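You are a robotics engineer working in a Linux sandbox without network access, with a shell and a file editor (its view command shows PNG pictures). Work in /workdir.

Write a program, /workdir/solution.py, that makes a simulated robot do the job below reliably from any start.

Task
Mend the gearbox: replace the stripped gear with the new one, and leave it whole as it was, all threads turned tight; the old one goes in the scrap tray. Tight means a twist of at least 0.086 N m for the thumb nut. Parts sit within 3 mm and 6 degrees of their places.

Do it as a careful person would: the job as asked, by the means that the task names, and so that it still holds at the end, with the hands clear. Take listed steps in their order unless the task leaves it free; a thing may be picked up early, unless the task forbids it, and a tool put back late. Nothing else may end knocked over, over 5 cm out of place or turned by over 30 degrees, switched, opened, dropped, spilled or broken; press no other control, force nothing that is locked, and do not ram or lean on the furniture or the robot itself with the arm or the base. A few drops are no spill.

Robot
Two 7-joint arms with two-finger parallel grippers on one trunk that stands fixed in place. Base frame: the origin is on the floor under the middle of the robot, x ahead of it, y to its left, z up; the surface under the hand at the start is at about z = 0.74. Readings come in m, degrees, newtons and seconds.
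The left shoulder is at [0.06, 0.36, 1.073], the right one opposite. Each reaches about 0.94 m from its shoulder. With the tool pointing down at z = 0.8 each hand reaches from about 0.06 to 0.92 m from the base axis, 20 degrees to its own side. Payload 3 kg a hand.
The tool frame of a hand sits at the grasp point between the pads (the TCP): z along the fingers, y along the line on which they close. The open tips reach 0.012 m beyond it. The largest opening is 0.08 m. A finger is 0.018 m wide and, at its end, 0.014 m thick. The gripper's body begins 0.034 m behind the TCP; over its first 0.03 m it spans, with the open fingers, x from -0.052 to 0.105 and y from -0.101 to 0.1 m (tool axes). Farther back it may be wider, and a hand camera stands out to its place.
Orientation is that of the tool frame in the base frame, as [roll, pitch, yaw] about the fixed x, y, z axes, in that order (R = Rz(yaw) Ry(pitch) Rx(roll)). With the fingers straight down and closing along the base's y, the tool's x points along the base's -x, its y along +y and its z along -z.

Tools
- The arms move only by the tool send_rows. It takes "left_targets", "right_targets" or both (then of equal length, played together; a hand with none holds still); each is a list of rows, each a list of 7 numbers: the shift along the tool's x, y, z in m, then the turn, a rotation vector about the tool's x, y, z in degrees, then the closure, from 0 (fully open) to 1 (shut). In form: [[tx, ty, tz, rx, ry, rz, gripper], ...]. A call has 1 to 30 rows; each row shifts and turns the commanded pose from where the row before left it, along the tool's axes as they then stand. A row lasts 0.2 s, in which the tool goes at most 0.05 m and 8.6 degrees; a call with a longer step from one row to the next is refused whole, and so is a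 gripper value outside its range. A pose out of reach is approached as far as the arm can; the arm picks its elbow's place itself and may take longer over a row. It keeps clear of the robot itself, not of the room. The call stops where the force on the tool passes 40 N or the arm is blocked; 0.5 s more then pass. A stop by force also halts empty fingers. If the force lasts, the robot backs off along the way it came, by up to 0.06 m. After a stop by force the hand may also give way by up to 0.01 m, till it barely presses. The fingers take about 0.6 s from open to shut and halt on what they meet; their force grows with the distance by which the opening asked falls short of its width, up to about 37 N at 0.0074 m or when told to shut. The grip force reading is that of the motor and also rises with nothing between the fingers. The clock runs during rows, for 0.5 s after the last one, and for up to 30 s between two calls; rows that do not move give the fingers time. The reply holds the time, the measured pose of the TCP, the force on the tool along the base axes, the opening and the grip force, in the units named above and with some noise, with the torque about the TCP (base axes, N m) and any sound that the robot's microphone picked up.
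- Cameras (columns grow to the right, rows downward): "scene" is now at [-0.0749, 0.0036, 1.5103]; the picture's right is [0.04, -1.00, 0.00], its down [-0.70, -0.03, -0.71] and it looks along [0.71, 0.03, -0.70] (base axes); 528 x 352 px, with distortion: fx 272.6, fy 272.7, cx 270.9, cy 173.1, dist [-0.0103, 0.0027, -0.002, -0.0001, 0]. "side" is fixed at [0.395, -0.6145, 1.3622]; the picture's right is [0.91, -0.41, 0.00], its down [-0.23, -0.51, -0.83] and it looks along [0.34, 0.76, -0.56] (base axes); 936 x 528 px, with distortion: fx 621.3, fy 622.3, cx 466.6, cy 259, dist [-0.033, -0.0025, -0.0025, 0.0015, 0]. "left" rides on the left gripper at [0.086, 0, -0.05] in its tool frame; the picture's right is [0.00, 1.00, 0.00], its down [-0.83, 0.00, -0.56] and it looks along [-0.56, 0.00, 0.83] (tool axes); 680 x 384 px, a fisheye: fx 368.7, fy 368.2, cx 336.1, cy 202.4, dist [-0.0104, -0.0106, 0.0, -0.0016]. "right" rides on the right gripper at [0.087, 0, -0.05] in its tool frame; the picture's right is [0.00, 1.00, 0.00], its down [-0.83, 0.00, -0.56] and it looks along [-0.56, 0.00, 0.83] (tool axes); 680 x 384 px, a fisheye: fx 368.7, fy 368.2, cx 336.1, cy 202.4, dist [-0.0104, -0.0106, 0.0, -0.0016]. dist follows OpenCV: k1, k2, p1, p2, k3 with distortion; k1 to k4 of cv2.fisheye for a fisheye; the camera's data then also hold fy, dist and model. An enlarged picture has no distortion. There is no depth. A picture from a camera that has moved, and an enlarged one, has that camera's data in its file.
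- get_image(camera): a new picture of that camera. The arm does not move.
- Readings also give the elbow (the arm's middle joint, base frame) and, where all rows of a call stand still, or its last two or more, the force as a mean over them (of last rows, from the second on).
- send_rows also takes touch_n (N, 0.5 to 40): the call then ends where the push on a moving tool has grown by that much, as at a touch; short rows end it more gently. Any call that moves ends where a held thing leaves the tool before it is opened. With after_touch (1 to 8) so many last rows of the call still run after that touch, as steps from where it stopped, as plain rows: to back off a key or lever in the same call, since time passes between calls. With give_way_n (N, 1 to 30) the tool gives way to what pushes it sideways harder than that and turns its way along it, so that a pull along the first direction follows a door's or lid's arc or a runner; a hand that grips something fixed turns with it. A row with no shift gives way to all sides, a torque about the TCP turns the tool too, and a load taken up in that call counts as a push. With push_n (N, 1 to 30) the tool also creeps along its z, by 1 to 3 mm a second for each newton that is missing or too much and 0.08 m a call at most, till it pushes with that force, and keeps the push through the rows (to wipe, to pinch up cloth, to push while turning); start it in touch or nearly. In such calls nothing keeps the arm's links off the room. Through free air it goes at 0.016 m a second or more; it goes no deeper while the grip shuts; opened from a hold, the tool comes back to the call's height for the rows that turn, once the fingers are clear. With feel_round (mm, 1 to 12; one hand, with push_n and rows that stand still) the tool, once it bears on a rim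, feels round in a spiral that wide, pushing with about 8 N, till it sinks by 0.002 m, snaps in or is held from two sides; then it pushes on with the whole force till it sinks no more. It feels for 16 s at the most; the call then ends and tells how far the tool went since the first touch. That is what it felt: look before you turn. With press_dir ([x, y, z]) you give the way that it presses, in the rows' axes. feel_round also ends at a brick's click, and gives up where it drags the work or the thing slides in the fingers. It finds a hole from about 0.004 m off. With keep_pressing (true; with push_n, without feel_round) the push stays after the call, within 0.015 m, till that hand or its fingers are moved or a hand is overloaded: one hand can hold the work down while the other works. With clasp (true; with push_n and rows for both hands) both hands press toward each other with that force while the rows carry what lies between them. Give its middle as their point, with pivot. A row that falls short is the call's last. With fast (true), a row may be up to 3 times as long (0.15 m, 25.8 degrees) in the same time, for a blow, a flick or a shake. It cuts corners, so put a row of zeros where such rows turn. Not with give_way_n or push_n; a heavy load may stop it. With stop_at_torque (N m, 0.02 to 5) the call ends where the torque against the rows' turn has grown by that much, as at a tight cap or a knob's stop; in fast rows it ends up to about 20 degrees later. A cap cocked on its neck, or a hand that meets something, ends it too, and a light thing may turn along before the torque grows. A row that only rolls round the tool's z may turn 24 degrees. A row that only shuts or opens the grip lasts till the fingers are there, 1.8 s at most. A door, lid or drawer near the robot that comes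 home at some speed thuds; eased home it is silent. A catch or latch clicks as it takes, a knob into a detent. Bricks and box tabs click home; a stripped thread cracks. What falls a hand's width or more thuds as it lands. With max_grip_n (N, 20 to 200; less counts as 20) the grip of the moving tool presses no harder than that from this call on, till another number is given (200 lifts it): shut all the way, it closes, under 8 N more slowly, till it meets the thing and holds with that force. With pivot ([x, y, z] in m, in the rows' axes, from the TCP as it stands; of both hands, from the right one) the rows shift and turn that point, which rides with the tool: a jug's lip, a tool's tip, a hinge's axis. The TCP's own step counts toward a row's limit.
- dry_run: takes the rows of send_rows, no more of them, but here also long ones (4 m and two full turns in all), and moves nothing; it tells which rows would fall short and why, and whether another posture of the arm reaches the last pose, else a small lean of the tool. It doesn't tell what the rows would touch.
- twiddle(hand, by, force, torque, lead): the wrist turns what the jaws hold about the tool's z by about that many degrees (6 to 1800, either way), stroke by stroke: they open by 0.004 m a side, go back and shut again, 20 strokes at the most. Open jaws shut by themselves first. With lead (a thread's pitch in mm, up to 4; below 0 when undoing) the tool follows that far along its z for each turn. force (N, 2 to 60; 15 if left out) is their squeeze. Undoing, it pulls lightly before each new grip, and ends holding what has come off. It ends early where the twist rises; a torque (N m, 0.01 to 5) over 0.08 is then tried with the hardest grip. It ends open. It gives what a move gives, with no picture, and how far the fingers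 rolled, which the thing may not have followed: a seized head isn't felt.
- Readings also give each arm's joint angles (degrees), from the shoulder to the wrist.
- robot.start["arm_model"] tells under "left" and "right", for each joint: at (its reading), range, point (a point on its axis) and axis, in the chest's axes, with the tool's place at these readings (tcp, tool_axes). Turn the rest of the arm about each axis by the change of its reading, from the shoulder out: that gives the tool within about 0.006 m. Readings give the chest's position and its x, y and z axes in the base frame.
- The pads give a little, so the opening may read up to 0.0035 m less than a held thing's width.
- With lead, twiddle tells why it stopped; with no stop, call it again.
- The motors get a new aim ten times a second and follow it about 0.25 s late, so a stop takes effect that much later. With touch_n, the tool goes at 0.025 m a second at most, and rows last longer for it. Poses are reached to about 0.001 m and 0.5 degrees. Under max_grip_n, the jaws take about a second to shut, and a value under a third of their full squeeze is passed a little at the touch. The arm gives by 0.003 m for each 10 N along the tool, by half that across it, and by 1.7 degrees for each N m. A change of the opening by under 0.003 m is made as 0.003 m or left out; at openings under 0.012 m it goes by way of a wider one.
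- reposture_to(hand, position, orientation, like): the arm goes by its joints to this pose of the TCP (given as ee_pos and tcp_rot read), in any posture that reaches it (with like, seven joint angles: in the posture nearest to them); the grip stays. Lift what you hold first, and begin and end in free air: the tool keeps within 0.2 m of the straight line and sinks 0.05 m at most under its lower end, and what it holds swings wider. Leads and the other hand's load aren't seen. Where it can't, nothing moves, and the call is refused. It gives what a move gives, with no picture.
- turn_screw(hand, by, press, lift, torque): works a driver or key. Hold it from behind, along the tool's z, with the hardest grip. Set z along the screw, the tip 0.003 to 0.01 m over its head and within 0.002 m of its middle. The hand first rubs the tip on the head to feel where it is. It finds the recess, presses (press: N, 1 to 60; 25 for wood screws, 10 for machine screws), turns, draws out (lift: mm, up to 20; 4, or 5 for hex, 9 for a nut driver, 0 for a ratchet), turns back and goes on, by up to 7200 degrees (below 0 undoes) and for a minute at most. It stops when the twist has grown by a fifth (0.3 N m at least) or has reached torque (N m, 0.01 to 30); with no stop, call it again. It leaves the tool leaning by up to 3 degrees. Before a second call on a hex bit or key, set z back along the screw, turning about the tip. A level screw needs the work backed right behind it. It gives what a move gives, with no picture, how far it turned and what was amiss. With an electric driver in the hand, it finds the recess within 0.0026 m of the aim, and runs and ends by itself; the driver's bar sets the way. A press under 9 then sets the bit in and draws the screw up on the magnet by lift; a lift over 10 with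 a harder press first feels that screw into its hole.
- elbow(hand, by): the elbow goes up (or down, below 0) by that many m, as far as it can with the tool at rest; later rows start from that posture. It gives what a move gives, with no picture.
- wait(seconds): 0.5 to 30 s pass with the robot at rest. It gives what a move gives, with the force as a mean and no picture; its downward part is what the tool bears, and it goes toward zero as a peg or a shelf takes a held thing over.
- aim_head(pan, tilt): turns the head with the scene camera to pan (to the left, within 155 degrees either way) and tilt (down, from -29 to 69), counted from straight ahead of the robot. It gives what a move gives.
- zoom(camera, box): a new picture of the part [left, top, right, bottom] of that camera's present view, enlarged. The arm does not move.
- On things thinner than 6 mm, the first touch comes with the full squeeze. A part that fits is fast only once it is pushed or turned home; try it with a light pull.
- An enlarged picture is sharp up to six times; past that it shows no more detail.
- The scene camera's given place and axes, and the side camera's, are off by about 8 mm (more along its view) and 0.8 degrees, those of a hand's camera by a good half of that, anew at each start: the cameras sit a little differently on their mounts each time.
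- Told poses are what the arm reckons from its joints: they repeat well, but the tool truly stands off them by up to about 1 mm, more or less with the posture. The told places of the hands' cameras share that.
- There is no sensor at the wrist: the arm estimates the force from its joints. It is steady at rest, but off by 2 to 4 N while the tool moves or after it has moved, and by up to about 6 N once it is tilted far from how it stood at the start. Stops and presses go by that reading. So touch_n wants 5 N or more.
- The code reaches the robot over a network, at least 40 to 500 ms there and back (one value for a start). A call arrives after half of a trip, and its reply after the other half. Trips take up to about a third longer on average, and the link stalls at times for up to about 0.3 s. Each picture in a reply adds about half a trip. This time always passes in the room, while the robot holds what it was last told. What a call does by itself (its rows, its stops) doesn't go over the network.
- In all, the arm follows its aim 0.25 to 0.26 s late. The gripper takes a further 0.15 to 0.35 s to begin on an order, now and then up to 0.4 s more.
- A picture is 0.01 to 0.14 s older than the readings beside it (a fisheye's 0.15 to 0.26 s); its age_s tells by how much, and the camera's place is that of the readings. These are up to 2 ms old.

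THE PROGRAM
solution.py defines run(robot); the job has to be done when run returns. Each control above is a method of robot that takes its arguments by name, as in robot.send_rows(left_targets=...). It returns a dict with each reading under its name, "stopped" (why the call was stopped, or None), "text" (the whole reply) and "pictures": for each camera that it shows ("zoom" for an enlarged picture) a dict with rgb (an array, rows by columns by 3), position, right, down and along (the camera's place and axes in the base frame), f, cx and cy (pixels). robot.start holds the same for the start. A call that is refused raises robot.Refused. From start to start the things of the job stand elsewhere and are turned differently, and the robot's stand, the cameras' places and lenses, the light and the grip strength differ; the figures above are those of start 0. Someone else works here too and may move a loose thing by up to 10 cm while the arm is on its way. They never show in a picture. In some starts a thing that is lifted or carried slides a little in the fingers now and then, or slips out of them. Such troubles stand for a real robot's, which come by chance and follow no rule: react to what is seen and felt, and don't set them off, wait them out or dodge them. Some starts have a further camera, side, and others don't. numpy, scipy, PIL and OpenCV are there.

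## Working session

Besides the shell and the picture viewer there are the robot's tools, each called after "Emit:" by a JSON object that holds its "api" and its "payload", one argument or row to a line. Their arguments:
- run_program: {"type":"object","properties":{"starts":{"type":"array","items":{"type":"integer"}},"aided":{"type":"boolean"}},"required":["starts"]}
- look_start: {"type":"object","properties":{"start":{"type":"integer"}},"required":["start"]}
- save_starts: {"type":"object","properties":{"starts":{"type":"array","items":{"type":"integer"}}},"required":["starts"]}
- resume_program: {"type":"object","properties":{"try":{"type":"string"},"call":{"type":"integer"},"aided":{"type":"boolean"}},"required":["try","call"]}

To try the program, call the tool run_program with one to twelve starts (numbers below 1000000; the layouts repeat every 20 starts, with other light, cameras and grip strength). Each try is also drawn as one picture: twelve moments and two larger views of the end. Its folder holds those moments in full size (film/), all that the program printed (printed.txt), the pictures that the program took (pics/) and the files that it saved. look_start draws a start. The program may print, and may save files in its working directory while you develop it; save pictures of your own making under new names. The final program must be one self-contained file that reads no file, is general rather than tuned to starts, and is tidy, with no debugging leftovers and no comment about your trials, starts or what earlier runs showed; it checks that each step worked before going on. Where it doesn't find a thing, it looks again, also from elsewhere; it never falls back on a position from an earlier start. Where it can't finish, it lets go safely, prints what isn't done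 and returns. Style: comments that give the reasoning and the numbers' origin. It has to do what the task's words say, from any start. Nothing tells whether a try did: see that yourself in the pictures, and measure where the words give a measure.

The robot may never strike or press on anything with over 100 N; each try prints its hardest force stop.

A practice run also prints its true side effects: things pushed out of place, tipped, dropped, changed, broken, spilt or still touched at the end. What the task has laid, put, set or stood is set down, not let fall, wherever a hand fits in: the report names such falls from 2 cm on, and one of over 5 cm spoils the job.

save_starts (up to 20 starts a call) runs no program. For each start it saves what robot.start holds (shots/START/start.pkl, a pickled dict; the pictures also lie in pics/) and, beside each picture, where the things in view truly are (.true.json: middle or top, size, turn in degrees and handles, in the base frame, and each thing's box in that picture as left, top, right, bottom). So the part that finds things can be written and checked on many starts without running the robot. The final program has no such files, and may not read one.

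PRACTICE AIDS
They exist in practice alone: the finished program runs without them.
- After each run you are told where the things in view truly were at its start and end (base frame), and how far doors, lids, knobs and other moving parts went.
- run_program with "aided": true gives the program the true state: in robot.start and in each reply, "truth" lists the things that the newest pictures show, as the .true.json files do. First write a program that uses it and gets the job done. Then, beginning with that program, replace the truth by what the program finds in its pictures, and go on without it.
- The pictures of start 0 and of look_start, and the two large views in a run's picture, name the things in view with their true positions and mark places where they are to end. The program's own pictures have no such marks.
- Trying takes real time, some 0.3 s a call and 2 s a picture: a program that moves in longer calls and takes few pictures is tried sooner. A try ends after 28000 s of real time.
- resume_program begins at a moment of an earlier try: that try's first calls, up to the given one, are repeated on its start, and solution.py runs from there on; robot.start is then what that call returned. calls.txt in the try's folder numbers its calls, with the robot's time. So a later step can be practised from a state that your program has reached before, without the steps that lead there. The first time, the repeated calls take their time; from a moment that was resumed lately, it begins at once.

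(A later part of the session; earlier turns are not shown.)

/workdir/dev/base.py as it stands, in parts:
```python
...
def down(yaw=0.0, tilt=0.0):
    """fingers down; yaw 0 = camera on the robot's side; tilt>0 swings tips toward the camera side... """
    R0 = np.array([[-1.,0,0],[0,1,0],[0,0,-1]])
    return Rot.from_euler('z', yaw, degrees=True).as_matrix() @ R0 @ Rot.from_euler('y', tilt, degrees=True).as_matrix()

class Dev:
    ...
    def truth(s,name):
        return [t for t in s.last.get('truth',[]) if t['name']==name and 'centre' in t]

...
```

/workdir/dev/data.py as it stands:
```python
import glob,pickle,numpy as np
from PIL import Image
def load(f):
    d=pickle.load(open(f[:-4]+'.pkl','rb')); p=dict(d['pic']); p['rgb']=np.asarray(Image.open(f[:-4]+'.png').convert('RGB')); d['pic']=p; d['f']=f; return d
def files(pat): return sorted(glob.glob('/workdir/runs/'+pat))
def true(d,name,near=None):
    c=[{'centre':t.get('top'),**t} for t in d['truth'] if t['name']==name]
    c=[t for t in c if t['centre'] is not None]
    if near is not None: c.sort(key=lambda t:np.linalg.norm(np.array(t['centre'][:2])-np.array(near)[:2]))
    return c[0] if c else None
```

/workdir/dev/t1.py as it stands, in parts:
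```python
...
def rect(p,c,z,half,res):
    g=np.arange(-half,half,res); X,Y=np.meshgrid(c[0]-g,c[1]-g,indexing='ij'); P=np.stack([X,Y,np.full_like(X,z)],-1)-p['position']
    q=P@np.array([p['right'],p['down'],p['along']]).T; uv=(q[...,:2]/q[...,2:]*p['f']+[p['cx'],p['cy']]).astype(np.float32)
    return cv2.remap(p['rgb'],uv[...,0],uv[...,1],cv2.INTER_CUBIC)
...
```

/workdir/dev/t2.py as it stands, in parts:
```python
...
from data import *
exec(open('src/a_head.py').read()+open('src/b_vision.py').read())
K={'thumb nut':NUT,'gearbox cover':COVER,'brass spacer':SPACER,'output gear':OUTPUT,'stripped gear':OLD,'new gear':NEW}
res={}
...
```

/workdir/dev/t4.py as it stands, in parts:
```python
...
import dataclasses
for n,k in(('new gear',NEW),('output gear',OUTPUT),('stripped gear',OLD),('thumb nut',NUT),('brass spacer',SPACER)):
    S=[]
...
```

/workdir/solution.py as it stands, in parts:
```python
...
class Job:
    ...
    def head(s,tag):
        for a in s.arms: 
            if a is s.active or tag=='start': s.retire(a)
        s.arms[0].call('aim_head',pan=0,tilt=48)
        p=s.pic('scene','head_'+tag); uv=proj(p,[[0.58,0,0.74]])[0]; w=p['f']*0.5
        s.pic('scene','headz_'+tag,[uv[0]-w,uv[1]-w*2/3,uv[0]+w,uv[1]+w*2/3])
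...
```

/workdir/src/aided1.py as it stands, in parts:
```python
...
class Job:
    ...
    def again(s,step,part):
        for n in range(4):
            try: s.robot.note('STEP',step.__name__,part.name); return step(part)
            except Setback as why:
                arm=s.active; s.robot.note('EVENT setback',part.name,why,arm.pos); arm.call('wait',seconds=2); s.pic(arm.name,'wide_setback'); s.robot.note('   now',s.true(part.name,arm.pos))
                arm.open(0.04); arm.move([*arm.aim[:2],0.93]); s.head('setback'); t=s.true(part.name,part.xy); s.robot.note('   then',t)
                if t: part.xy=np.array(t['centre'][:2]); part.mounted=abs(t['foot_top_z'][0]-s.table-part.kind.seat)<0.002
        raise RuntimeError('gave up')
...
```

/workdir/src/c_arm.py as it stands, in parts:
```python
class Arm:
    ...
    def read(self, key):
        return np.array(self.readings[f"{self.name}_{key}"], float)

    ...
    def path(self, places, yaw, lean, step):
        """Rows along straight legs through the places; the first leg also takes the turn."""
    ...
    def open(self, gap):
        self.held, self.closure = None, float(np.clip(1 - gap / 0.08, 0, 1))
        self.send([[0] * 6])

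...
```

```bash
cd /workdir && cat > src/a_head.py <<'E'
"""Mend the gearbox: take it apart, swap the stripped gear for the new one, put it together.

The head camera tells roughly where things are. Before a part is gripped, a hand camera looks at
it from two opposite sides and its known outline is fitted to both pictures. Parts are set down
by touch, and each one that is put on is pressed with the fingertips to check its height. After a
setback the part is looked for afresh, and the step goes on from where it really lies.

Lengths are in m and angles in degrees. Sizes and heights are those of the gearbox's parts.
"""
import math
from dataclasses import dataclass, field

import cv2
import numpy as np
from scipy import ndimage
from scipy.optimize import minimize
from scipy.spatial.transform import Rotation

TABLE_Z = 0.74      # as stated; a touch on the cover corrects it
TIP = 0.012         # how far the fingertips reach past the TCP
STUD_SPAN = 0.053   # from the gearbox's middle to each stud
STUD_TOP = 0.120    # over the table; nothing on the gearbox is higher
PITCH = 0.0008      # of the M5 studs
THREAD = 0.005      # how far a nut is screwed down after it has dropped over its stud
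TRAVEL = 0.17       # TCP over the table: a gear that hangs 0.035 below it still clears the studs
LOOK = 0.16         # TCP over a part's top: the camera then sees 0.08 all round it
SPAN = 0.05         # how far from the expected place a close look searches
REACH = 0.775       # from the shoulder, fingers down; the arm is straight at about 0.8
LEANS = (-28, 55)   # beyond these the camera or the gripper's body is lower than the fingertips
STROKE = 264        # one turn of a nut by the wrist: 11 rows of 24, within the joint's range
GRIP_N = 30
TIGHT_NM = 0.16     # the 0.086 asked for, with room for the noise of the wrist's torque
ROUNDS = 10         # attempts at one step; standing a tipped part up takes three or four

# Hue from and to, least and most saturation, once the table is balanced to grey.
COLOURS = {"red": (-14, 14, 0.3, 1), "brown": (18, 38, 0.4, 1), "brass": (30, 64, 0.35, 1),
           "yellow": (40, 58, 0.55, 1), "blue": (208, 240, 0.3, 1),
           "white": (-60, 300, 0, 0.25), "dark": (-60, 300, 0, 0.25)}


@dataclass(frozen=True)
class Kind:
    colour: str
    drums: tuple    # cylinders from the foot up: (from, to, radius, toothed)
    bore: float     # radius
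    width: float    # between the fingers
    grip: float     # TCP over the foot: tips clear of the floor, or of the gear's disc
    seat: float     # foot over the table when in place
    entry: float    # foot over the table when the part meets its shaft or stud
    match: float    # least score of a true fit; teeth and shadows keep the gears' lower

    @property
    def height(self):
        return self.drums[-1][1]

    @property
    def radius(self):
        return self.drums[0][2]

    @property
    def toothed(self):
        return self.drums[0][3]


IDLER = ((0, 0.010, 0.0194, True), (0.010, 0.018, 0.0082, True), (0.018, 0.028, 0.0066, False))
WHEEL = ((0, 0.008, 0.0214, True), (0.008, 0.017, 0.0078, False))
NUT = Kind("red", ((0, 0.012, 0.0095, False),), 0.003, 0.0185, 0.0145, 0.106, 0.120, 0.6)
COVER = Kind("blue", ((0, 0.034, 0.068, False),), 0.003, 0.0555, 0.026, 0.072, 0.089, 0.55)
SPACER = Kind("brass", ((0, 0.010, 0.0066, False),), 0.0037, 0.0127, 0.014, 0.092, 0.102, 0.6)
OUTPUT = Kind("dark", WHEEL, 0.0033, 0.0146, 0.022, 0.075, 0.102, 0.52)
OLD = Kind("brown", IDLER, 0.0027, 0.0136, 0.029, 0.065, 0.093, 0.5)
NEW = Kind("white", IDLER, 0.0027, 0.0136, 0.029, 0.065, 0.093, 0.5)


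class Setback(Exception):
    """A step did not work; it may be tried again."""


class Stuck(Exception):
    """The job cannot be finished."""


def unit(angle):
    return np.array([math.cos(math.radians(angle)), math.sin(math.radians(angle))])


def bearing(offset):
    return math.degrees(math.atan2(offset[1], offset[0]))


def distance(a, b):
    """Between places, as seen from above."""
    return np.linalg.norm(np.asarray(a)[..., :2] - np.asarray(b)[..., :2], axis=-1)


def nearest(angle, to, period=360):
    """The angle, give or take whole periods, that is nearest to another."""
    return to + (angle - to + period / 2) % period - period / 2


def turned(heading, tilt=0.0):
    """Axes whose z is tipped by tilt toward the heading."""
    return Rotation.from_euler("ZY", [heading, tilt], degrees=True).as_matrix()


def tool_axes(yaw, lean=0.0):
    """Fingers down. At yaw 0 the camera is on the robot's side; a lean above 0 raises it."""
    return turned(yaw, 180 + lean)


def tilt_of(axis):
    return math.degrees(math.acos(np.clip(axis[2], -1, 1)))


def rest_height(kind, tilt):
    """How high a part's middle is over its lowest point."""
    sin, cos = math.sin(math.radians(tilt)), math.cos(math.radians(tilt))
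    return max(radius * abs(sin) - (z - kind.height / 2) * cos
               for *ends, radius, _ in kind.drums for z in ends)


@dataclass
class Pose:
    middle: np.ndarray
    heading: float = 0.0
    tilt: float = 0.0
    score: float = 0.0

    @property
    def axes(self):
        return turned(self.heading, self.tilt)

    @property
    def upright(self):
        return tilt_of(self.axes[:, 2]) < 12


@dataclass(eq=False)
class Part:
    name: str
    kind: Kind
    pose: Pose = None       # where it was last seen or left
    seat: Pose = None       # its place in the gearbox
    fallen: bool = False    # it left the fingers at that pose and has not been seen since
    failed_grips: list = field(default_factory=list)

    @property
    def foot(self):
        return self.pose.middle[2] - rest_height(self.kind, self.pose.tilt)

    @property
    def on_axis(self):
        """Whether it is over or on its own shaft or stud."""
        return self.pose.upright and distance(self.pose.middle, self.seat.middle) < 0.004
E
cat > src/b_vision.py <<'E'


# Seeing


class View:
    """An enlarged picture, hence one without distortion, and where its camera stood."""

    def __init__(self, picture, correction):
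        self.rgb = np.asarray(picture["rgb"], np.float32)
        self.eye = np.asarray(picture["position"], float) + correction
        self.focal = picture["f"]
        lens = [[self.focal, 0, picture["cx"]], [0, self.focal, picture["cy"]], [0, 0, 1]]
        self.matrix = lens @ np.array([picture["right"], picture["down"], picture["along"]])
        # Most of what is pale in any picture is the grey table: it gives the colour cast.
        hsv = cv2.cvtColor(self.rgb, cv2.COLOR_RGB2HSV)
        pale = (hsv[..., 1] < 0.3) & (hsv[..., 2] > 50)
        self.grey = np.median(self.rgb[pale], 0) if pale.any() else np.full(3, 128, np.float32)

    def project(self, points):
        image = (points - self.eye) @ self.matrix.T
        return (image[..., :2] / image[..., 2:]).astype(np.float32)

    def sample(self, image, points):
        """The image's values at a grid of points of the room; 0 outside the picture."""
        return cv2.remap(image, self.project(points), None, cv2.INTER_LINEAR)


def coloured(balanced, colour):
    hue, saturation, _ = cv2.split(cv2.cvtColor(balanced, cv2.COLOR_RGB2HSV))
    hue = (hue + 60) % 360 - 60
    first, last, least, most = COLOURS[colour]
    return (hue >= first) & (hue <= last) & (saturation >= least) & (saturation <= most)


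class Survey:
    """A wide view, redrawn as a map of the level plane at height z."""

    CELL = 0.002

    def __init__(self, view, z):
        x, y = np.meshgrid(np.arange(0.2, 1.0, self.CELL), np.arange(-0.7, 0.7, self.CELL))
        self.places = np.dstack([x, y, np.full_like(x, z)])
        blurred = cv2.GaussianBlur(view.rgb, (0, 0), 0.7)
        self.rgb = view.sample(blurred, self.places) / view.grey
        self.light = self.rgb.mean(2)
        # The bare table is the largest even, grey patch. Its mottling and soft shadows change
        # the brightness by under 2 % a cell, the outline of a thing by far more.
        slope = ndimage.gaussian_gradient_magnitude(np.log(self.light + 0.2), 1)
        even = (slope < 0.022) & (self.light > 0.3) & coloured(self.rgb, "white")
        patches, _ = ndimage.label(ndimage.binary_opening(even, iterations=2))
        self.bare = patches == 1 + np.bincount(patches.ravel(), minlength=2)[1:].argmax()

    def mask(self, colour):
        mask = coloured(self.rgb, colour) & (self.light > 0.05)
        if colour in ("white", "dark"):
            # These differ from the table around them in brightness alone.
            around = (ndimage.gaussian_filter(self.light * self.bare, 12)
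                      / (ndimage.gaussian_filter(1.0 * self.bare, 12) + 1e-9))
            mask &= self.light > 1.06 * around if colour == "white" else self.light < 0.75 * around
        return mask

    def blobs(self, colour, least, most):
        """Middles of the patches of that colour and area, each with the share of table round it."""
        patches, count = ndimage.label(ndimage.binary_fill_holes(self.mask(colour)))
        areas = np.bincount(patches.ravel(), minlength=count + 1) * self.CELL ** 2
        found = []
        for label in np.flatnonzero((areas > least) & (areas < most)):
            middle = self.places[patches == label].mean(0)
            gap = distance(self.places, middle) - math.sqrt(areas[label] / math.pi)
            found.append((middle, self.bare[(gap > 0.012) & (gap < 0.024)].mean()))
        return found

    def nuts_on_cover(self):
        """Two red spots a studs' span apart with blue between them, or None."""
        spots = [middle for middle, _ in self.blobs("red", 0.0001, 0.001)]
        blue = self.places[self.mask("blue")]
        for index, a in enumerate(spots):
            for b in spots[:index]:
                if abs(distance(a, b) - 2 * STUD_SPAN) < 0.012 and len(blue) and all(
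                        distance(blue, a + share * (b - a)).min() < 0.004
                        for share in np.linspace(0.2, 0.8, 7)):
                    return a, b
        return None

    def tray(self):
        """The middle of the yellow tray (0.1 square, so 0.01 m2), or None."""
        found = self.blobs("yellow", 0.006, 0.017)
        return max(found, key=lambda blob: blob[1])[0] if found else None

    def candidates(self, kind):
        """Where a part of this kind may lie on the table, with the share of table round it."""
        area = 0.007 if kind is COVER else math.pi * kind.radius ** 2
        return [blob for blob in self.blobs(kind.colour, 0.2 * area, 3 * area) if blob[1] > 0.2]


class Closeup(View):
    """A view from a hand's camera, some 0.2 m away, prepared for fitting outlines."""

    def __init__(self, picture, correction, hand_axes):
        super().__init__(picture, correction)
        self.hand_axes = hand_axes
        self.mm = self.focal / 220
        # Each pixel gets its edge's direction, as a doubled angle so that dark-to-light and
        # light-to-dark count alike, and how jagged it is, which marks teeth. Both run from 0 at
        # the picture's grain (the median) to 1; the logarithm makes shadows matter little.
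        image = cv2.GaussianBlur(np.log(self.rgb + 25), (0, 0), max(0.22 * self.mm, 1))
        dy, dx = np.gradient(image, axis=(0, 1))
        tensor = np.dstack([part.sum(2) for part in (dy * dy - dx * dx, -2 * dx * dy, dx * dx + dy * dy)])
        near, wide = (cv2.GaussianBlur(tensor, (0, 0), size * self.mm) for size in (0.22, 0.66))
        grain = 6 * np.median(near[..., 2]) + 0.00005
        jagged = wide[..., 2] - np.hypot(wide[..., 0], wide[..., 1])
        self.sharp = np.dstack([near[..., :2] / (near[..., 2:] + grain),
                                jagged / (jagged + grain + 0.2 * wide[..., 2])])
        self.soft = cv2.GaussianBlur(self.sharp, (0, 0), 0.55 * self.mm)

    def share_of(self, kind):
        """For each pixel, the share of the kind's colour within about the part's radius."""
        mask = coloured(cv2.GaussianBlur(self.rgb, (0, 0), 2) / self.grey, kind.colour)
        size = round(1400 * min(kind.radius, 0.02) * self.mm)
        return cv2.blur(mask.astype(np.float32), (size, size))

    def agreement(self, image, edges, axes, middles):
        """For each place of the part's middle: how well the picture bears out its edges, up to 1."""
        points, lines = edges[0] @ axes.T, edges[1] @ axes.T
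        placed = middles.mean(0) + points
        run = self.project(placed + 0.001 * lines) - self.project(placed)
        angle, plain = 2 * np.arctan2(run[:, 1], run[:, 0]), lines.any(1)
        wanted = np.column_stack([plain * np.cos(angle), plain * np.sin(angle), ~plain]).ravel()
        bases = ((middles - self.eye) @ self.matrix.T).astype(np.float32)
        steps = (points @ self.matrix.T).astype(np.float32)
        scores = []
        for some in np.array_split(bases, len(bases) // 500 + 1):
            u, v, w = (some[:, None, i] + steps[:, i] for i in range(3))
            scores.append(cv2.remap(image, u / w, v / w, cv2.INTER_LINEAR).reshape(len(some), -1) @ wanted)
        return np.concatenate(scores) / len(points)


def ring(radius, middle, count):
    """Points of a level circle, and its directions there."""
    angles = np.linspace(0, 2 * np.pi, count, endpoint=False) + np.pi / count
    out = np.column_stack([np.cos(angles), np.sin(angles), 0 * angles])
    return radius * out + middle, np.cross([0, 0, 1], out)


def line(start, end, count):
    return np.linspace(start, end, count), np.tile(np.subtract(end, start) / math.dist(start, end), (count, 1))


def cover_edges():
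    """The top: 0.124 by 0.056 with corners of radius 0.01, and the holes for the studs."""
    top = COVER.height / 2
    corners, directions = ring(0.01, [0, 0, top], 24)
    edges = [(corners + np.sign(corners) * [0.052, 0.018, 0], directions)]
    for side in (-1, 1):
        edges += [line([-0.05, side * 0.028, top], [0.05, side * 0.028, top], 24),
                  line([side * 0.062, -0.016, top], [side * 0.062, 0.016, top], 16),
                  ring(COVER.bore, [side * STUD_SPAN, 0, top], 12)]
    return [np.vstack(part) for part in zip(*edges)]


def part_edges(kind, eye):
    """Points and directions (none for teeth) of the edges that the eye sees, in the part's axes."""
    if kind is COVER:
        return cover_edges()
    foot, sight = -kind.height / 2, eye / np.linalg.norm(eye)
    flank = np.append(unit(bearing(eye) + 90), 0)
    edges = [ring(kind.bore, [0, 0, z], 36) for z in (foot, -foot)]
    for low, high, radius, toothed in kind.drums:
        for z in (low, high):
            rim, directions = ring(radius, [0, 0, foot + z], round(12 + 2500 * radius))
            edges.append((rim, directions * (not toothed)))
        if not toothed:
            edges += [line(side * radius * flank + [0, 0, foot + low + 0.001],
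                           side * radius * flank + [0, 0, foot + high - 0.001], 7) for side in (-1, 1)]
    points, directions = (np.vstack(part) for part in zip(*edges))
    # Leave out what is seen end on, and what is hidden: its line of sight enters the part.
    shown = np.abs(directions @ sight) < 0.95
    rays = points[:, None] + np.arange(0.0005, 0.045, 0.001)[:, None] * sight
    spread, level = np.linalg.norm(rays[..., :2], axis=2), rays[..., 2] - foot
    for low, high, radius, _ in kind.drums:
        shown &= ~((spread < radius - 0.0002) & (level > low) & (level < high)).any(1)
    return points[shown], directions[shown]


def refine(views, kind, pose, tumbled):
    """Polish a pose; height and tilt are free only if the part may have tumbled."""
    edges = [part_edges(kind, (view.eye - pose.middle) @ pose.axes) for view in views]
    # First steps in x, y, z, heading, tilt and scale. The scale is free by 4 %, as the camera's
    # distance is only known to some 8 mm.
    steps = np.array([0.001, 0.001, 0.001 * tumbled, 1 if kind is COVER else 6 * tumbled, 6 * tumbled, 0.015])
    steps = np.diag(steps)[steps > 0]

    def moved(change):
        return Pose(pose.middle + change[:3], pose.heading + change[3], pose.tilt + change[4])

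    def cost(values, sharp):
        change = values @ steps
        trial = moved(change)
        axes = trial.axes * (1 + np.clip(change[5], -0.04, 0.04))
        return -np.mean([view.agreement(view.sharp if sharp else view.soft, edge, axes, trial.middle[None])
                         for view, edge in zip(views, edges)])

    values = np.zeros(len(steps))
    for sharp, size in ((False, 1.0), (True, 0.3)):
        simplex = np.vstack([values, values + size * np.eye(len(steps))])
        best = minimize(cost, values, (sharp,), "Nelder-Mead",
                        options={"initial_simplex": simplex, "xatol": 0.03, "fatol": 0.002})
        values = best.x
    found = moved(values @ steps)
    found.score = -best.fun
    return found


def attitudes(kind, tumbled):
    """Headings and tilts to try, near enough together for refine() to get from one to the truth."""
    if kind is COVER:
        return [(heading, 0) for heading in range(0, 180, 4)]
    if not tumbled:
        return [(0, 0)]
    return [(heading, tilt) for tilt in range(0, 181, 18)
            for heading in np.linspace(0, 360, max(1, round(20 * math.sin(math.radians(tilt)))), endpoint=False)]


def fit(views, kind, xy, floors, taken, tumbled=False):
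    """The pose near xy, resting at one of the floor heights, that the views bear out best.

    Returns None if none is good enough. Places that other parts have taken are left out.
    """
    offsets = np.arange(-SPAN, SPAN, 0.0015 if tumbled or kind is COVER else 0.001)
    grid = np.dstack(np.meshgrid(xy[0] + offsets, xy[1] + offsets))
    shares = [view.share_of(kind) for view in views]
    found = []
    for heading, tilt in attitudes(kind, tumbled):
        axes = turned(heading, tilt)
        edges = [part_edges(kind, (view.eye - [*xy[:2], np.mean(floors)]) @ axes) for view in views]
        for floor in floors:
            middles = np.dstack([grid, np.full(grid.shape[:2], floor + rest_height(kind, tilt))])
            likely = [view.sample(share, middles) > 0.25 for view, share in zip(views, shares)]
            likely += [np.linalg.norm(middles - place, axis=2) > 0.007 for place in taken]
            middles = middles[np.all(likely, 0)]
            if len(middles):
                scores = np.mean([view.agreement(view.soft, edge, axes, middles)
                                  for view, edge in zip(views, edges)], 0)
                found.append(Pose(middles[scores.argmax()], heading, tilt, scores.max()))
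    found.sort(key=lambda pose: -pose.score)
    polished = [refine(views, kind, pose, tumbled) for pose in found[:8 if tumbled else 2]]
    best = max(polished, key=lambda pose: pose.score, default=None)
    return best if best and best.score >= kind.match else None
E
cat > dev/vis.py <<'E'
import sys,time,dataclasses; sys.path.insert(0,'dev')
from data import *
exec(open('src/a_head.py').read()+open('src/b_vision.py').read())
K={'thumb nut':NUT,'gearbox cover':COVER,'brass spacer':SPACER,'output gear':OUTPUT,'stripped gear':OLD,'new gear':NEW}
def anyscore():
    for k in K.values(): object.__setattr__(k,'match',0)
def draw(v,k,p,size=440,label=''):
    im=(255*(v.rgb/255)**0.7).astype(np.uint8)
    if p is None: im=cv2.resize(im,(size,size)); cv2.putText(im,label+' none',(3,14),0,.5,(0,255,255)); return im
    e=part_edges(k,(v.eye-p.middle)@p.axes); c=v.project(p.middle); h=int(v.focal*(k.radius+0.016)/np.linalg.norm(v.eye-p.middle))
    s=size/(2*h); M=np.float32([[s,0,size/2-s*c[0]],[0,s,size/2-s*c[1]]]); im=cv2.warpAffine(im,M,(size,size))
    for i in range(len(e[0])):
        a=v.agreement(v.sharp,(e[0][i:i+1],e[1][i:i+1]),p.axes,p.middle[None])[0]
        q=M@[*v.project(p.middle+p.axes@e[0][i]),1]; cv2.circle(im,(int(q[0]),int(q[1])),1+(size>350),(0,255,0) if a>.5 else (255,255,0) if a>.1 else (255,0,255),-1)
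    cv2.putText(im,'%s %.2f t%d h%d'%(label,p.score,p.tilt,p.heading),(3,14),0,.5,(0,255,255)); return im
def sheet(out,cols=4):
    out=out+[out[0]*0]*(-len(out)%cols); Image.fromarray(np.vstack([np.hstack(out[i:i+cols]) for i in range(0,len(out),cols)])).save('m.png')
E
cat > dev/t7.py <<'E'
exec(open('dev/vis.py').read())
out=[]
for f in files('014_start*/*headz_start.png')+files('014_start*/*headz_setback.png')[:6]:
    d=load(f); v=View(d['pic'],0); t0=time.time(); n=Survey(v,.855).nuts_on_cover(); c=true(d,'gearbox cover'); err=np.zeros(3)
    if n and 'start.png' in f: err[:2]=np.array(c['centre'][:2])-np.mean(n,0)[:2]
    v=View(d['pic'],err); S=Survey(v,.748); t=S.tray(); tt=true(d,'scrap tray')
    s='%s nuts %s err %s tray %s '%(f[18:32],n and round(float(distance(*n)),3),(err[:2]*1000).round(),(t is not None and tt and ((t[:2]-tt['centre'][:2])*1000).round()))
    for name,k in K.items():
        if 'start.png' in f and k is not NEW: continue
        tr=[np.array(q['centre']) for q in d['truth'] if q['name']==name and 'centre' in q]
        s+=' %s:%s'%(name[:4],[(int(min([distance(m,q) for q in tr]+[.999])*1000),round(float(b),1)) for m,b in S.candidates(k)])
    print(s,round(time.time()-t0,1))
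    im=np.clip(S.rgb*140,0,255).astype(np.uint8); im[S.bare,1]=200; im[S.mask('white')]=(255,0,255); out.append(np.ascontiguousarray(im.transpose(1,0,2)[::-1,::-1][:,50:-50]))
sheet(out[:15],3)
E
python dev/t7.py
```

```text
start0/p002_he nuts 0.107 err [6. 1.] tray [8. 1.]  new :[(597, 0.7), (159, 0.3), (6, 0.9)] 0.3
start1/p002_he nuts 0.109 err [-1.  8.] tray [ 7. -4.]  new :[(493, 1.0), (232, 0.3), (0, 0.9)] 0.3
start11/p002_h nuts 0.107 err [ 8. -3.] tray [ 3. -1.]  new :[(312, 0.7), (6, 0.9)] 0.3
start13/p002_h nuts 0.109 err [ 3. -2.] tray [ 1. -0.]  new :[(378, 0.4)] 0.3
start15/p002_h nuts 0.11 err [-13.  13.] tray [ 9. -4.]  new :[(668, 0.7), (257, 0.3), (2, 1.0), (248, 1.0), (154, 1.0)] 0.3
start18/p002_h nuts 0.107 err [21.  3.] tray [8. 3.]  new :[(633, 0.7), (205, 0.3), (6, 0.9)] 0.3
start2/p002_he nuts 0.107 err [18.  0.] tray [ 9. -1.]  new :[(611, 0.7), (585, 0.3), (220, 0.3), (2, 1.0)] 0.3
start3/p002_he nuts 0.107 err [ 19. -15.] tray [2. 4.]  new :[(582, 0.7), (654, 0.3), (628, 1.0), (8, 1.0)] 0.3
start4/p002_he nuts 0.111 err [-24.  -7.] tray [ 9. -6.]  new :[(505, 0.8), (147, 0.3)] 0.3
start5/p002_he nuts 0.109 err [-17.  -9.] tray [ 8. -1.]  new :[(450, 0.7)] 0.3
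start6/p002_he nuts 0.108 err [14. -4.] tray [8. 1.]  new :[(529, 0.7), (492, 0.3), (388, 0.5), (148, 0.4), (2, 0.6)] 0.3
start9/p002_he nuts 0.11 err [-5. -7.] tray [ 7. -3.]  new :[(610, 0.6), (497, 0.7), (2, 1.0), (427, 1.0), (312, 1.0)] 0.3
start1/p044_he nuts None err [0. 0.] tray [  9. -12.]  thum:[(119, 0.5), (9, 1.0), (497, 0.3)] gear:[(328, 0.8), (86, 0.5)] bras:[(999, 0.3), (999, 0.3), (999, 0.2), (999, 0.2), (999, 0.3), (999, 0.2)] outp:[(999, 0.4), (999, 0.3), (999, 0.3), (999, 0.2), (999, 0.4), (999, 0.3)] stri:[] new :[(42, 0.3)] 0.9
start11/p033_h nuts None err [0. 0.] tray [-5.  3.]  thum:[(4, 1.0), (5, 1.0)] gear:[(455, 0.9), (5, 0.8)] bras:[(588, 0.5), (542, 0.4), (497, 0.6), (508, 0.9), (5, 1.0), (625, 0.2)] outp:[(477, 0.4), (324, 0.5), (373, 1.0), (233, 0.7), (8, 1.0), (194, 0.4), (244, 0.3), (359, 0.3), (306, 0.4), (344, 0.4), (479, 0.3), (640, 0.4)] stri:[] new :[(450, 0.7), (110, 0.6), (92, 0.4)] 0.9
start11/p038_h nuts None err [0. 0.] tray [-5.  3.]  thum:[(4, 1.0), (5, 1.0)] gear:[(455, 0.9), (5, 0.8)] bras:[(588, 0.4), (542, 0.4), (497, 0.6), (508, 0.8), (5, 1.0), (598, 0.2), (623, 0.2), (679, 0.2)] outp:[(514, 0.4), (408, 0.5), (423, 1.0), (304, 0.7), (245, 0.3), (29, 0.4), (212, 0.4), (145, 0.2), (256, 0.3), (203, 0.4), (300, 0.4), (376, 0.3), (535, 0.4)] stri:[] new :[(451, 0.7), (92, 0.4)] 0.9
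start15/p016_h nuts None err [0. 0.] tray [ 22. -17.]  thum:[(18, 1.0), (18, 1.0)] gear:[(470, 0.9), (23, 0.8)] bras:[(530, 0.4)] outp:[(508, 0.3), (503, 0.5), (401, 0.8), (213, 0.4), (34, 0.3), (85, 0.2), (114, 0.3), (212, 0.4), (439, 0.4), (480, 0.4)] stri:[] new :[(682, 0.7), (230, 0.3), (19, 0.9), (260, 1.0), (139, 1.0)] 0.7
start4/p029_he nuts None err [0. 0.] tray [32.  1.]  thum:[(19, 1.0), (19, 1.0)] gear:[(457, 0.9), (28, 0.8)] bras:[(18, 1.0), (605, 0.2), (654, 0.3)] outp:[(520, 0.3), (328, 0.4), (254, 0.8), (101, 0.3), (282, 0.4), (18, 1.0), (382, 0.4), (218, 0.4), (280, 0.4), (397, 0.6), (667, 0.4)] stri:[] new :[(579, 0.8), (35, 0.9)] 0.7
start4/p052_he nuts 0.111 err [0. 0.] tray [32.  1.]  thum:[(138, 0.5), (140, 0.5)] gear:[(313, 0.9), (107, 0.5)] bras:[(999, 0.2), (999, 0.2), (999, 0.2)] outp:[(999, 0.4), (999, 0.4), (999, 0.8), (999, 0.3), (999, 0.3), (999, 0.4), (999, 0.4), (999, 0.4)] stri:[] new :[(463, 0.8)] 0.7
```

View /workdir/m.png

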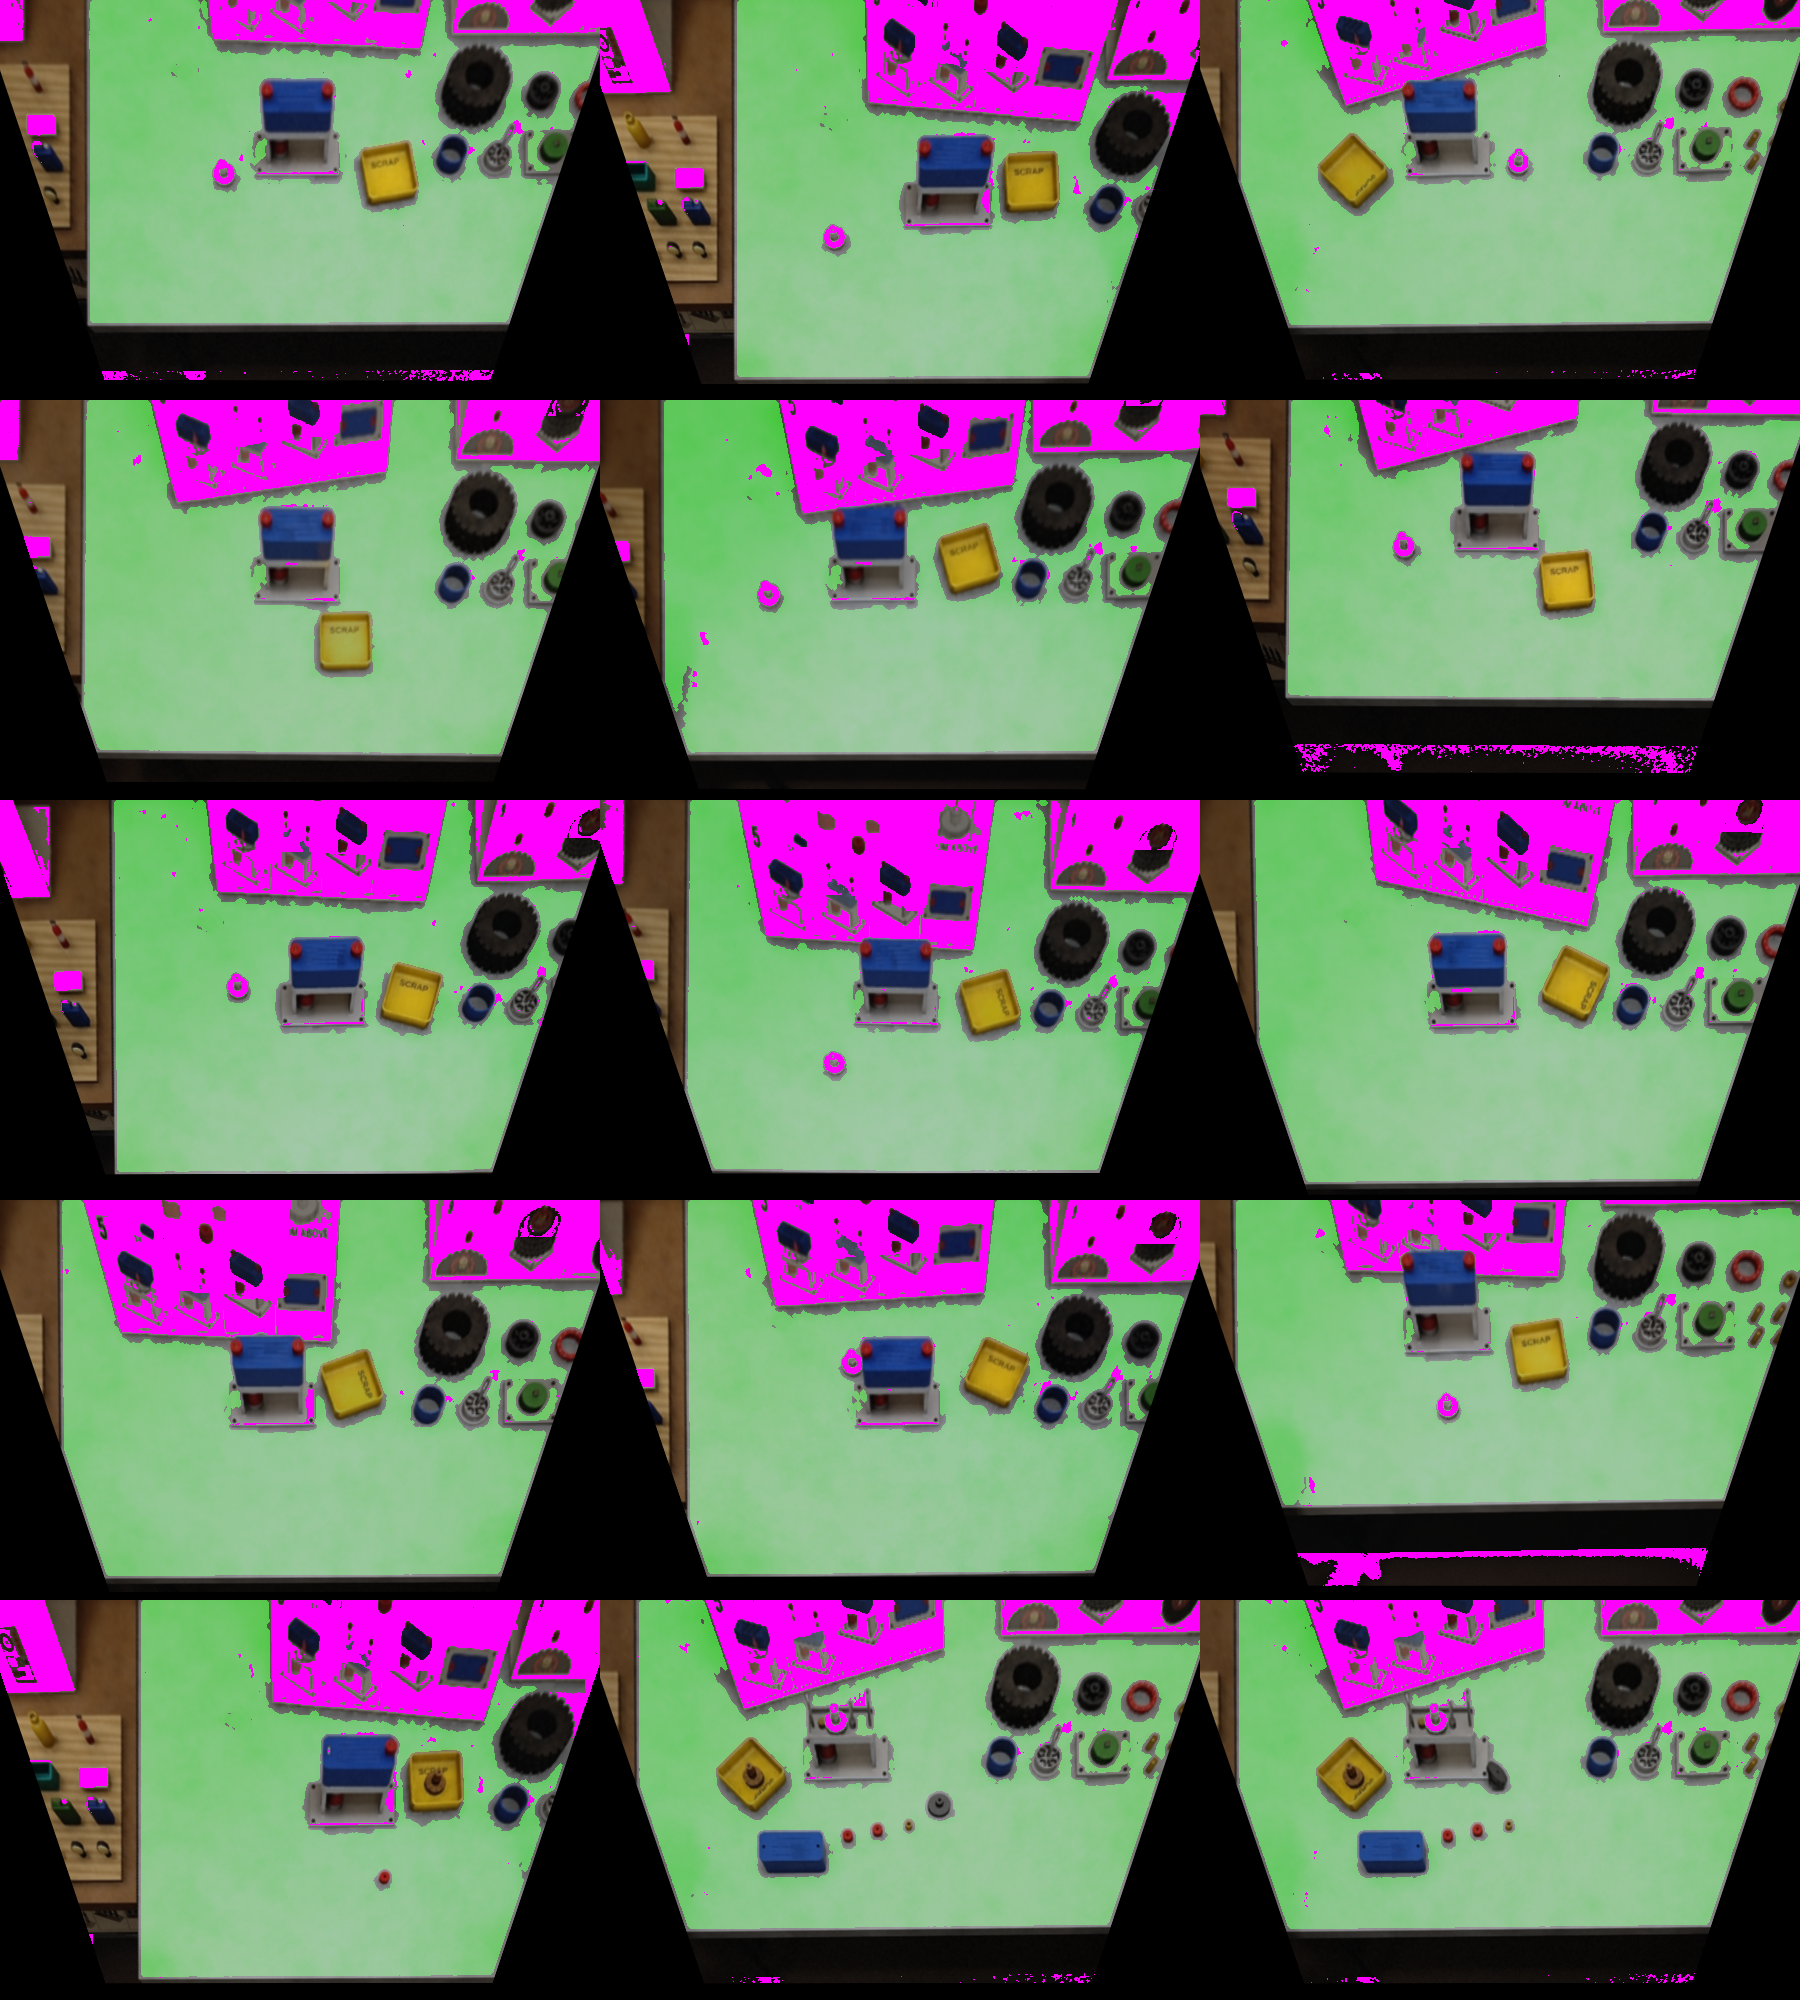

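```bash
cd /workdir && python - <<'E'
s=open('src/b_vision.py').read()
s=s.replace("mask = coloured(self.rgb, colour) & (self.light > 0.05)","mask = coloured(self.rgb, colour) & (self.light > 0.05) & ~self.bare")
s=s.replace("0.2 * area, 3 * area) if blob[1] > 0.2]","0.4 * area, 3 * area) if blob[1] > 0.2]")
open('src/b_vision.py','w').write(s)
E
cat > src/c_arm.py <<'E'


# Moving


STILL = [0.0] * 6


class Arm:
    """One arm. Rows count from the commanded pose, so that pose is kept track of here."""

    def __init__(self, robot, readings, name):
        self.robot, self.readings, self.name = robot, readings, name
        self.side = 1 if name == "right" else -1
        self.shoulder = np.array([0.06, -0.36 * self.side])
        self.held = None            # the part in the fingers
        self.held_width = 0.0
        self.camera_error = None    # in tool axes, once measured
        self.closure = 0.0
        self.resync()

    def read(self, key):
        return np.array(self.readings[f"{self.name}_{key}"], float)

    @property
    def pos(self):
        return self.read("ee_pos")

    @property
    def axes(self):
        return Rotation.from_euler("xyz", self.read("tcp_rot"), degrees=True).as_matrix()

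    @property
    def opening(self):
        return float(self.read("opening"))

    def stretch(self, place):
        return distance(place, self.shoulder)

    def middle_yaw(self, place):
        """Mid-range of the wrist joint (-209 to 119) over the place; 139 either way is safe."""
        return bearing(place[:2] - self.shoulder) + 45 * self.side

    def resync(self):
        self.aim, self.aim_axes = self.pos, self.axes

    def aim_angles(self):
        yaw = bearing(self.aim_axes[:, 1]) - 90
        return nearest(yaw, self.middle_yaw(self.aim)), math.degrees(math.asin(self.aim_axes[2, 0]))

    def call(self, tool, **args):
        reply = getattr(self.robot, tool)(**args)
        self.readings.update(reply)
        return reply

    def send(self, rows, **options):
        """Play rows of shift, turn and, if given, closure. Return why they were stopped, or None."""
        # The robot rounds to 0.1 mm and 0.1 degree. Rounding the running sums keeps that from
        # adding up, which matters for a thread's lead of 0.05 mm a row.
        grain = np.array([0.0001] * 3 + [0.1] * 3)
        steps = np.diff(np.round(np.cumsum([STILL] + [row[:6] for row in rows], 0) / grain), axis=0) * grain
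        for first in range(0, len(rows), 30):
            batch = []
            for row, step in zip(rows[first:first + 30], steps[first:]):
                self.closure = row[6] if len(row) > 6 else self.closure
                batch.append([*step.round(4).tolist(), float(self.closure)])
                self.aim = self.aim + self.aim_axes @ step[:3]
                self.aim_axes = self.aim_axes @ Rotation.from_rotvec(step[3:], degrees=True).as_matrix()
            stop = self.call("send_rows", **{f"{self.name}_targets": batch}, **options)["stopped"]
            lost = self.held and (self.opening < self.held_width - 0.004 or "left the tool" in (stop or ""))
            if stop and "touch_n" in options and not lost:
                self.aim[2] = self.pos[2]   # touches are only sought straight up or down
            elif stop:
                self.resync()
            elif "push_n" in options:
                self.aim[2] = self.pos[2] - 0.0003 * options["push_n"]  # the arm's give
            if lost:
                part, self.held = self.held, None
                part.pose, part.fallen = Pose(self.pos), True
                raise Setback(f"the {part.name} has slipped out of the fingers")
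            if stop:
                return stop
        return None

    def must(self, rows, **options):
        """Play rows that nothing should stop."""
        stop = self.send(rows, **options)
        if stop:
            raise Setback(f"the {self.name} arm was stopped: {stop}")

    def path(self, places, step, yaw=None, lean=None):
        """Rows along straight legs through the places; the first leg also takes the turn."""
        yaw0, lean0 = self.aim_angles()
        yaw, lean = yaw0 if yaw is None else yaw, lean0 if lean is None else lean
        rest = Rotation.from_matrix(tool_axes(yaw0, lean0).T @ self.aim_axes).as_rotvec(degrees=True)
        turn = math.hypot(yaw - yaw0, lean - lean0) + np.linalg.norm(rest)
        rows, here, axes = [], self.aim, self.aim_axes
        for place in places:
            shift = np.asarray(place, float) - here
            count = max(1, math.ceil(np.linalg.norm(shift) / step), math.ceil(turn / 8.3))
            for share in np.arange(1, count + 1) / count:
                left = 1 - share if turn else 0.0
                after = (tool_axes(yaw + left * (yaw0 - yaw), lean + left * (lean0 - lean))
                         @ Rotation.from_rotvec(left * rest, degrees=True).as_matrix())
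                rows.append([*axes.T @ shift / count,
                             *Rotation.from_matrix(axes.T @ after).as_rotvec(degrees=True)])
                axes = after
            here, turn = here + shift, 0.0
        return rows

    def move(self, *places, yaw=None, lean=None):
        """Go through free air, more slowly with a part in the fingers."""
        self.must(self.path(places, 0.025 if self.held else 0.04, yaw, lean))
        if np.linalg.norm(self.pos - self.aim) > 0.003:
            self.resync()

    def lower(self, z, expected=None):
        """Feel straight down to z. Return whether something is in the way.

        The force is only estimated, so a stop counts as a touch where one is expected, or when
        the hand gets no further at the next go.
        """
        for _ in range(8):
            before = self.pos[2]
            if not self.send(self.path([[*self.aim[:2], z]], 0.004), touch_n=6):
                return False
            if before - self.pos[2] < 0.0008 or (expected and abs(self.pos[2] - expected) < 0.0015):
                break
        return True

    def roll(self, yaw):
        """Rows that turn the upright hand on the spot; such rows may take 24 degrees each."""
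        turn = self.aim_angles()[0] - yaw
        count = math.ceil(abs(turn) / 23.8)
        return [[0, 0, 0, 0, 0, turn / count] for _ in range(count)]

    def set_gap(self, gap):
        """Have the fingers take this opening with the next rows."""
        self.held, self.closure = None, float(np.clip(1 - gap / 0.08, 0, 1))

    def open(self, gap):
        self.set_gap(gap)
        self.send([STILL])

    def take(self, part, least, most):
        """Shut the fingers and check from their opening that they have the part."""
        self.send([[*STILL, 1]], max_grip_n=GRIP_N)
        if not least < self.opening < most:
            raise Setback(f"the fingers missed the {part.name}")
        self.held, self.held_width = part, self.opening

    def view(self, target, half):
        """An enlarged picture of what lies within about `half` of the target."""
        camera = self.robot.start["pictures"][self.name]
        # The camera sits at (0.087, 0, -0.05) in the tool frame and is a fisheye: an angle off
        # its axis is a distance from the picture's centre.
        offset = self.axes.T @ (target - self.pos) - [0.087, 0, -0.05]
        *aside, ahead = np.array([[0, 1, 0], [-0.83, 0, -0.56], [-0.56, 0, 0.83]]) @ offset
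        centre = [camera["cx"], camera["cy"]] + (camera["f"] * math.atan2(math.hypot(*aside), ahead)
                                                 * unit(bearing(aside)))
        size = np.array(camera["rgb"].shape[1::-1])
        radius = int(min(camera["f"] * half / np.linalg.norm(offset), size.min() // 2))
        column, row = (int(value) for value in np.clip(centre, radius, size - radius))
        reply = self.call("zoom", camera=self.name,
                          box=[column - radius, row - radius, column + radius, row + radius])
        error = np.zeros(3) if self.camera_error is None else self.camera_error
        return Closeup(reply["pictures"]["zoom"], self.axes @ error, self.axes)


def hand_outline(gap):
    """Points on the underside of the hand, in tool axes: fingers, body and camera."""
    points = [(x, side * (gap / 2 + y), z) for x in (-0.009, 0, 0.009) for side in (-1, 1)
              for y, z in ((0, TIP), (0.007, TIP), (0.014, TIP), (0.026, -0.022))]
    points += [(x, y, z) for y in np.linspace(-0.1, 0.1, 21)
               for x, z in ((-0.019, -0.034), (0, -0.034), (0.019, -0.034), (-0.03, -0.09), (0.03, -0.09))]
    points += [(x, y, -0.046) for x in (-0.03, -0.041, -0.052) for y in (-0.016, -0.005, 0.005, 0.016)]
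    points += [(x, y, z) for y in (-0.012, -0.004, 0.004, 0.012)
               for x, z in ((0.109, -0.069), (0.102, -0.06), (0.095, -0.05), (0.084, -0.056),
                            (0.073, -0.062), (0.06, -0.078), (0.045, -0.085))]
    return np.array(points)


def hand_depth(lean):
    """How far the hand's lowest point is under the TCP."""
    return -(hand_outline(0) @ tool_axes(0, lean)[2]).min()


@dataclass
class Grip:
    """A way to hold a part: the TCP's place, the hand's angles and the part's width there."""
    pose: Pose
    place: np.ndarray
    yaw: float
    lean: float
    width: float

    @property
    def axis(self):
        """The part's axis, in tool axes."""
        return tool_axes(self.yaw, self.lean).T @ self.pose.axes[:, 2]

    @property
    def offset(self):
        """The part's middle, in tool axes."""
        return tool_axes(self.yaw, self.lean).T @ (self.pose.middle - self.place)

    def best_release(self):
        """The lean at which the held part is most nearly upright, and its tilt then."""
        leans = np.arange(LEANS[1], LEANS[0] - 1, -1)
        tilts = [tilt_of(tool_axes(0, lean) @ self.axis) for lean in leans]
        return (self.lean, 0) if self.pose.upright else (leans[np.argmin(tilts)], min(tilts))
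E
cat > src/d_job.py <<'E'


# The job


class Job:
    def __init__(self, robot):
        self.robot = robot
        readings = dict(robot.start)
        self.arms = [Arm(robot, readings, name) for name in ("right", "left")]
        self.arm = None                 # the one at work; the other waits aside
        self.grip = None                # how it holds its part
        self.table = TABLE_Z
        self.head_error = np.zeros(3)
        self.box = None                 # pose of the gearbox
        self.tray = None
        self.survey = None              # the table as it was at first
        self.nuts = [Part("thumb nut", NUT), Part("thumb nut", NUT)]
        self.cover = Part("cover", COVER)
        self.spacer = Part("spacer", SPACER)
        self.output = Part("output gear", OUTPUT)
        self.old = Part("stripped gear", OLD)
        self.new = Part("new gear", NEW)
        self.parts = [*self.nuts, self.cover, self.spacer, self.output, self.old, self.new]

    # Getting about

    def rise(self):
        arm = self.arm
        if arm.aim[2] < self.table + TRAVEL - 0.003:
            arm.move([*arm.aim[:2], self.table + TRAVEL])

    def travel(self, xy, z, yaw, lean=0.0):
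        """Go up, across over everything, and down."""
        self.rise()
        high = max(z, self.table + TRAVEL)
        self.arm.move([*xy[:2], high], *[[*xy[:2], z]] * (z < high), yaw=yaw, lean=lean)

    def retire(self):
        """Take the arm at work aside, out of the other's way and of the head camera's view."""
        if self.arm:
            self.rise()
            self.arm.move([0.35, -0.45 * self.arm.side, 1.05], yaw=0, lean=0)
            self.arm = None

    def switch(self, arm):
        if arm is not self.arm:
            self.retire()
            self.arm = arm

    def use(self, place, goal=None):
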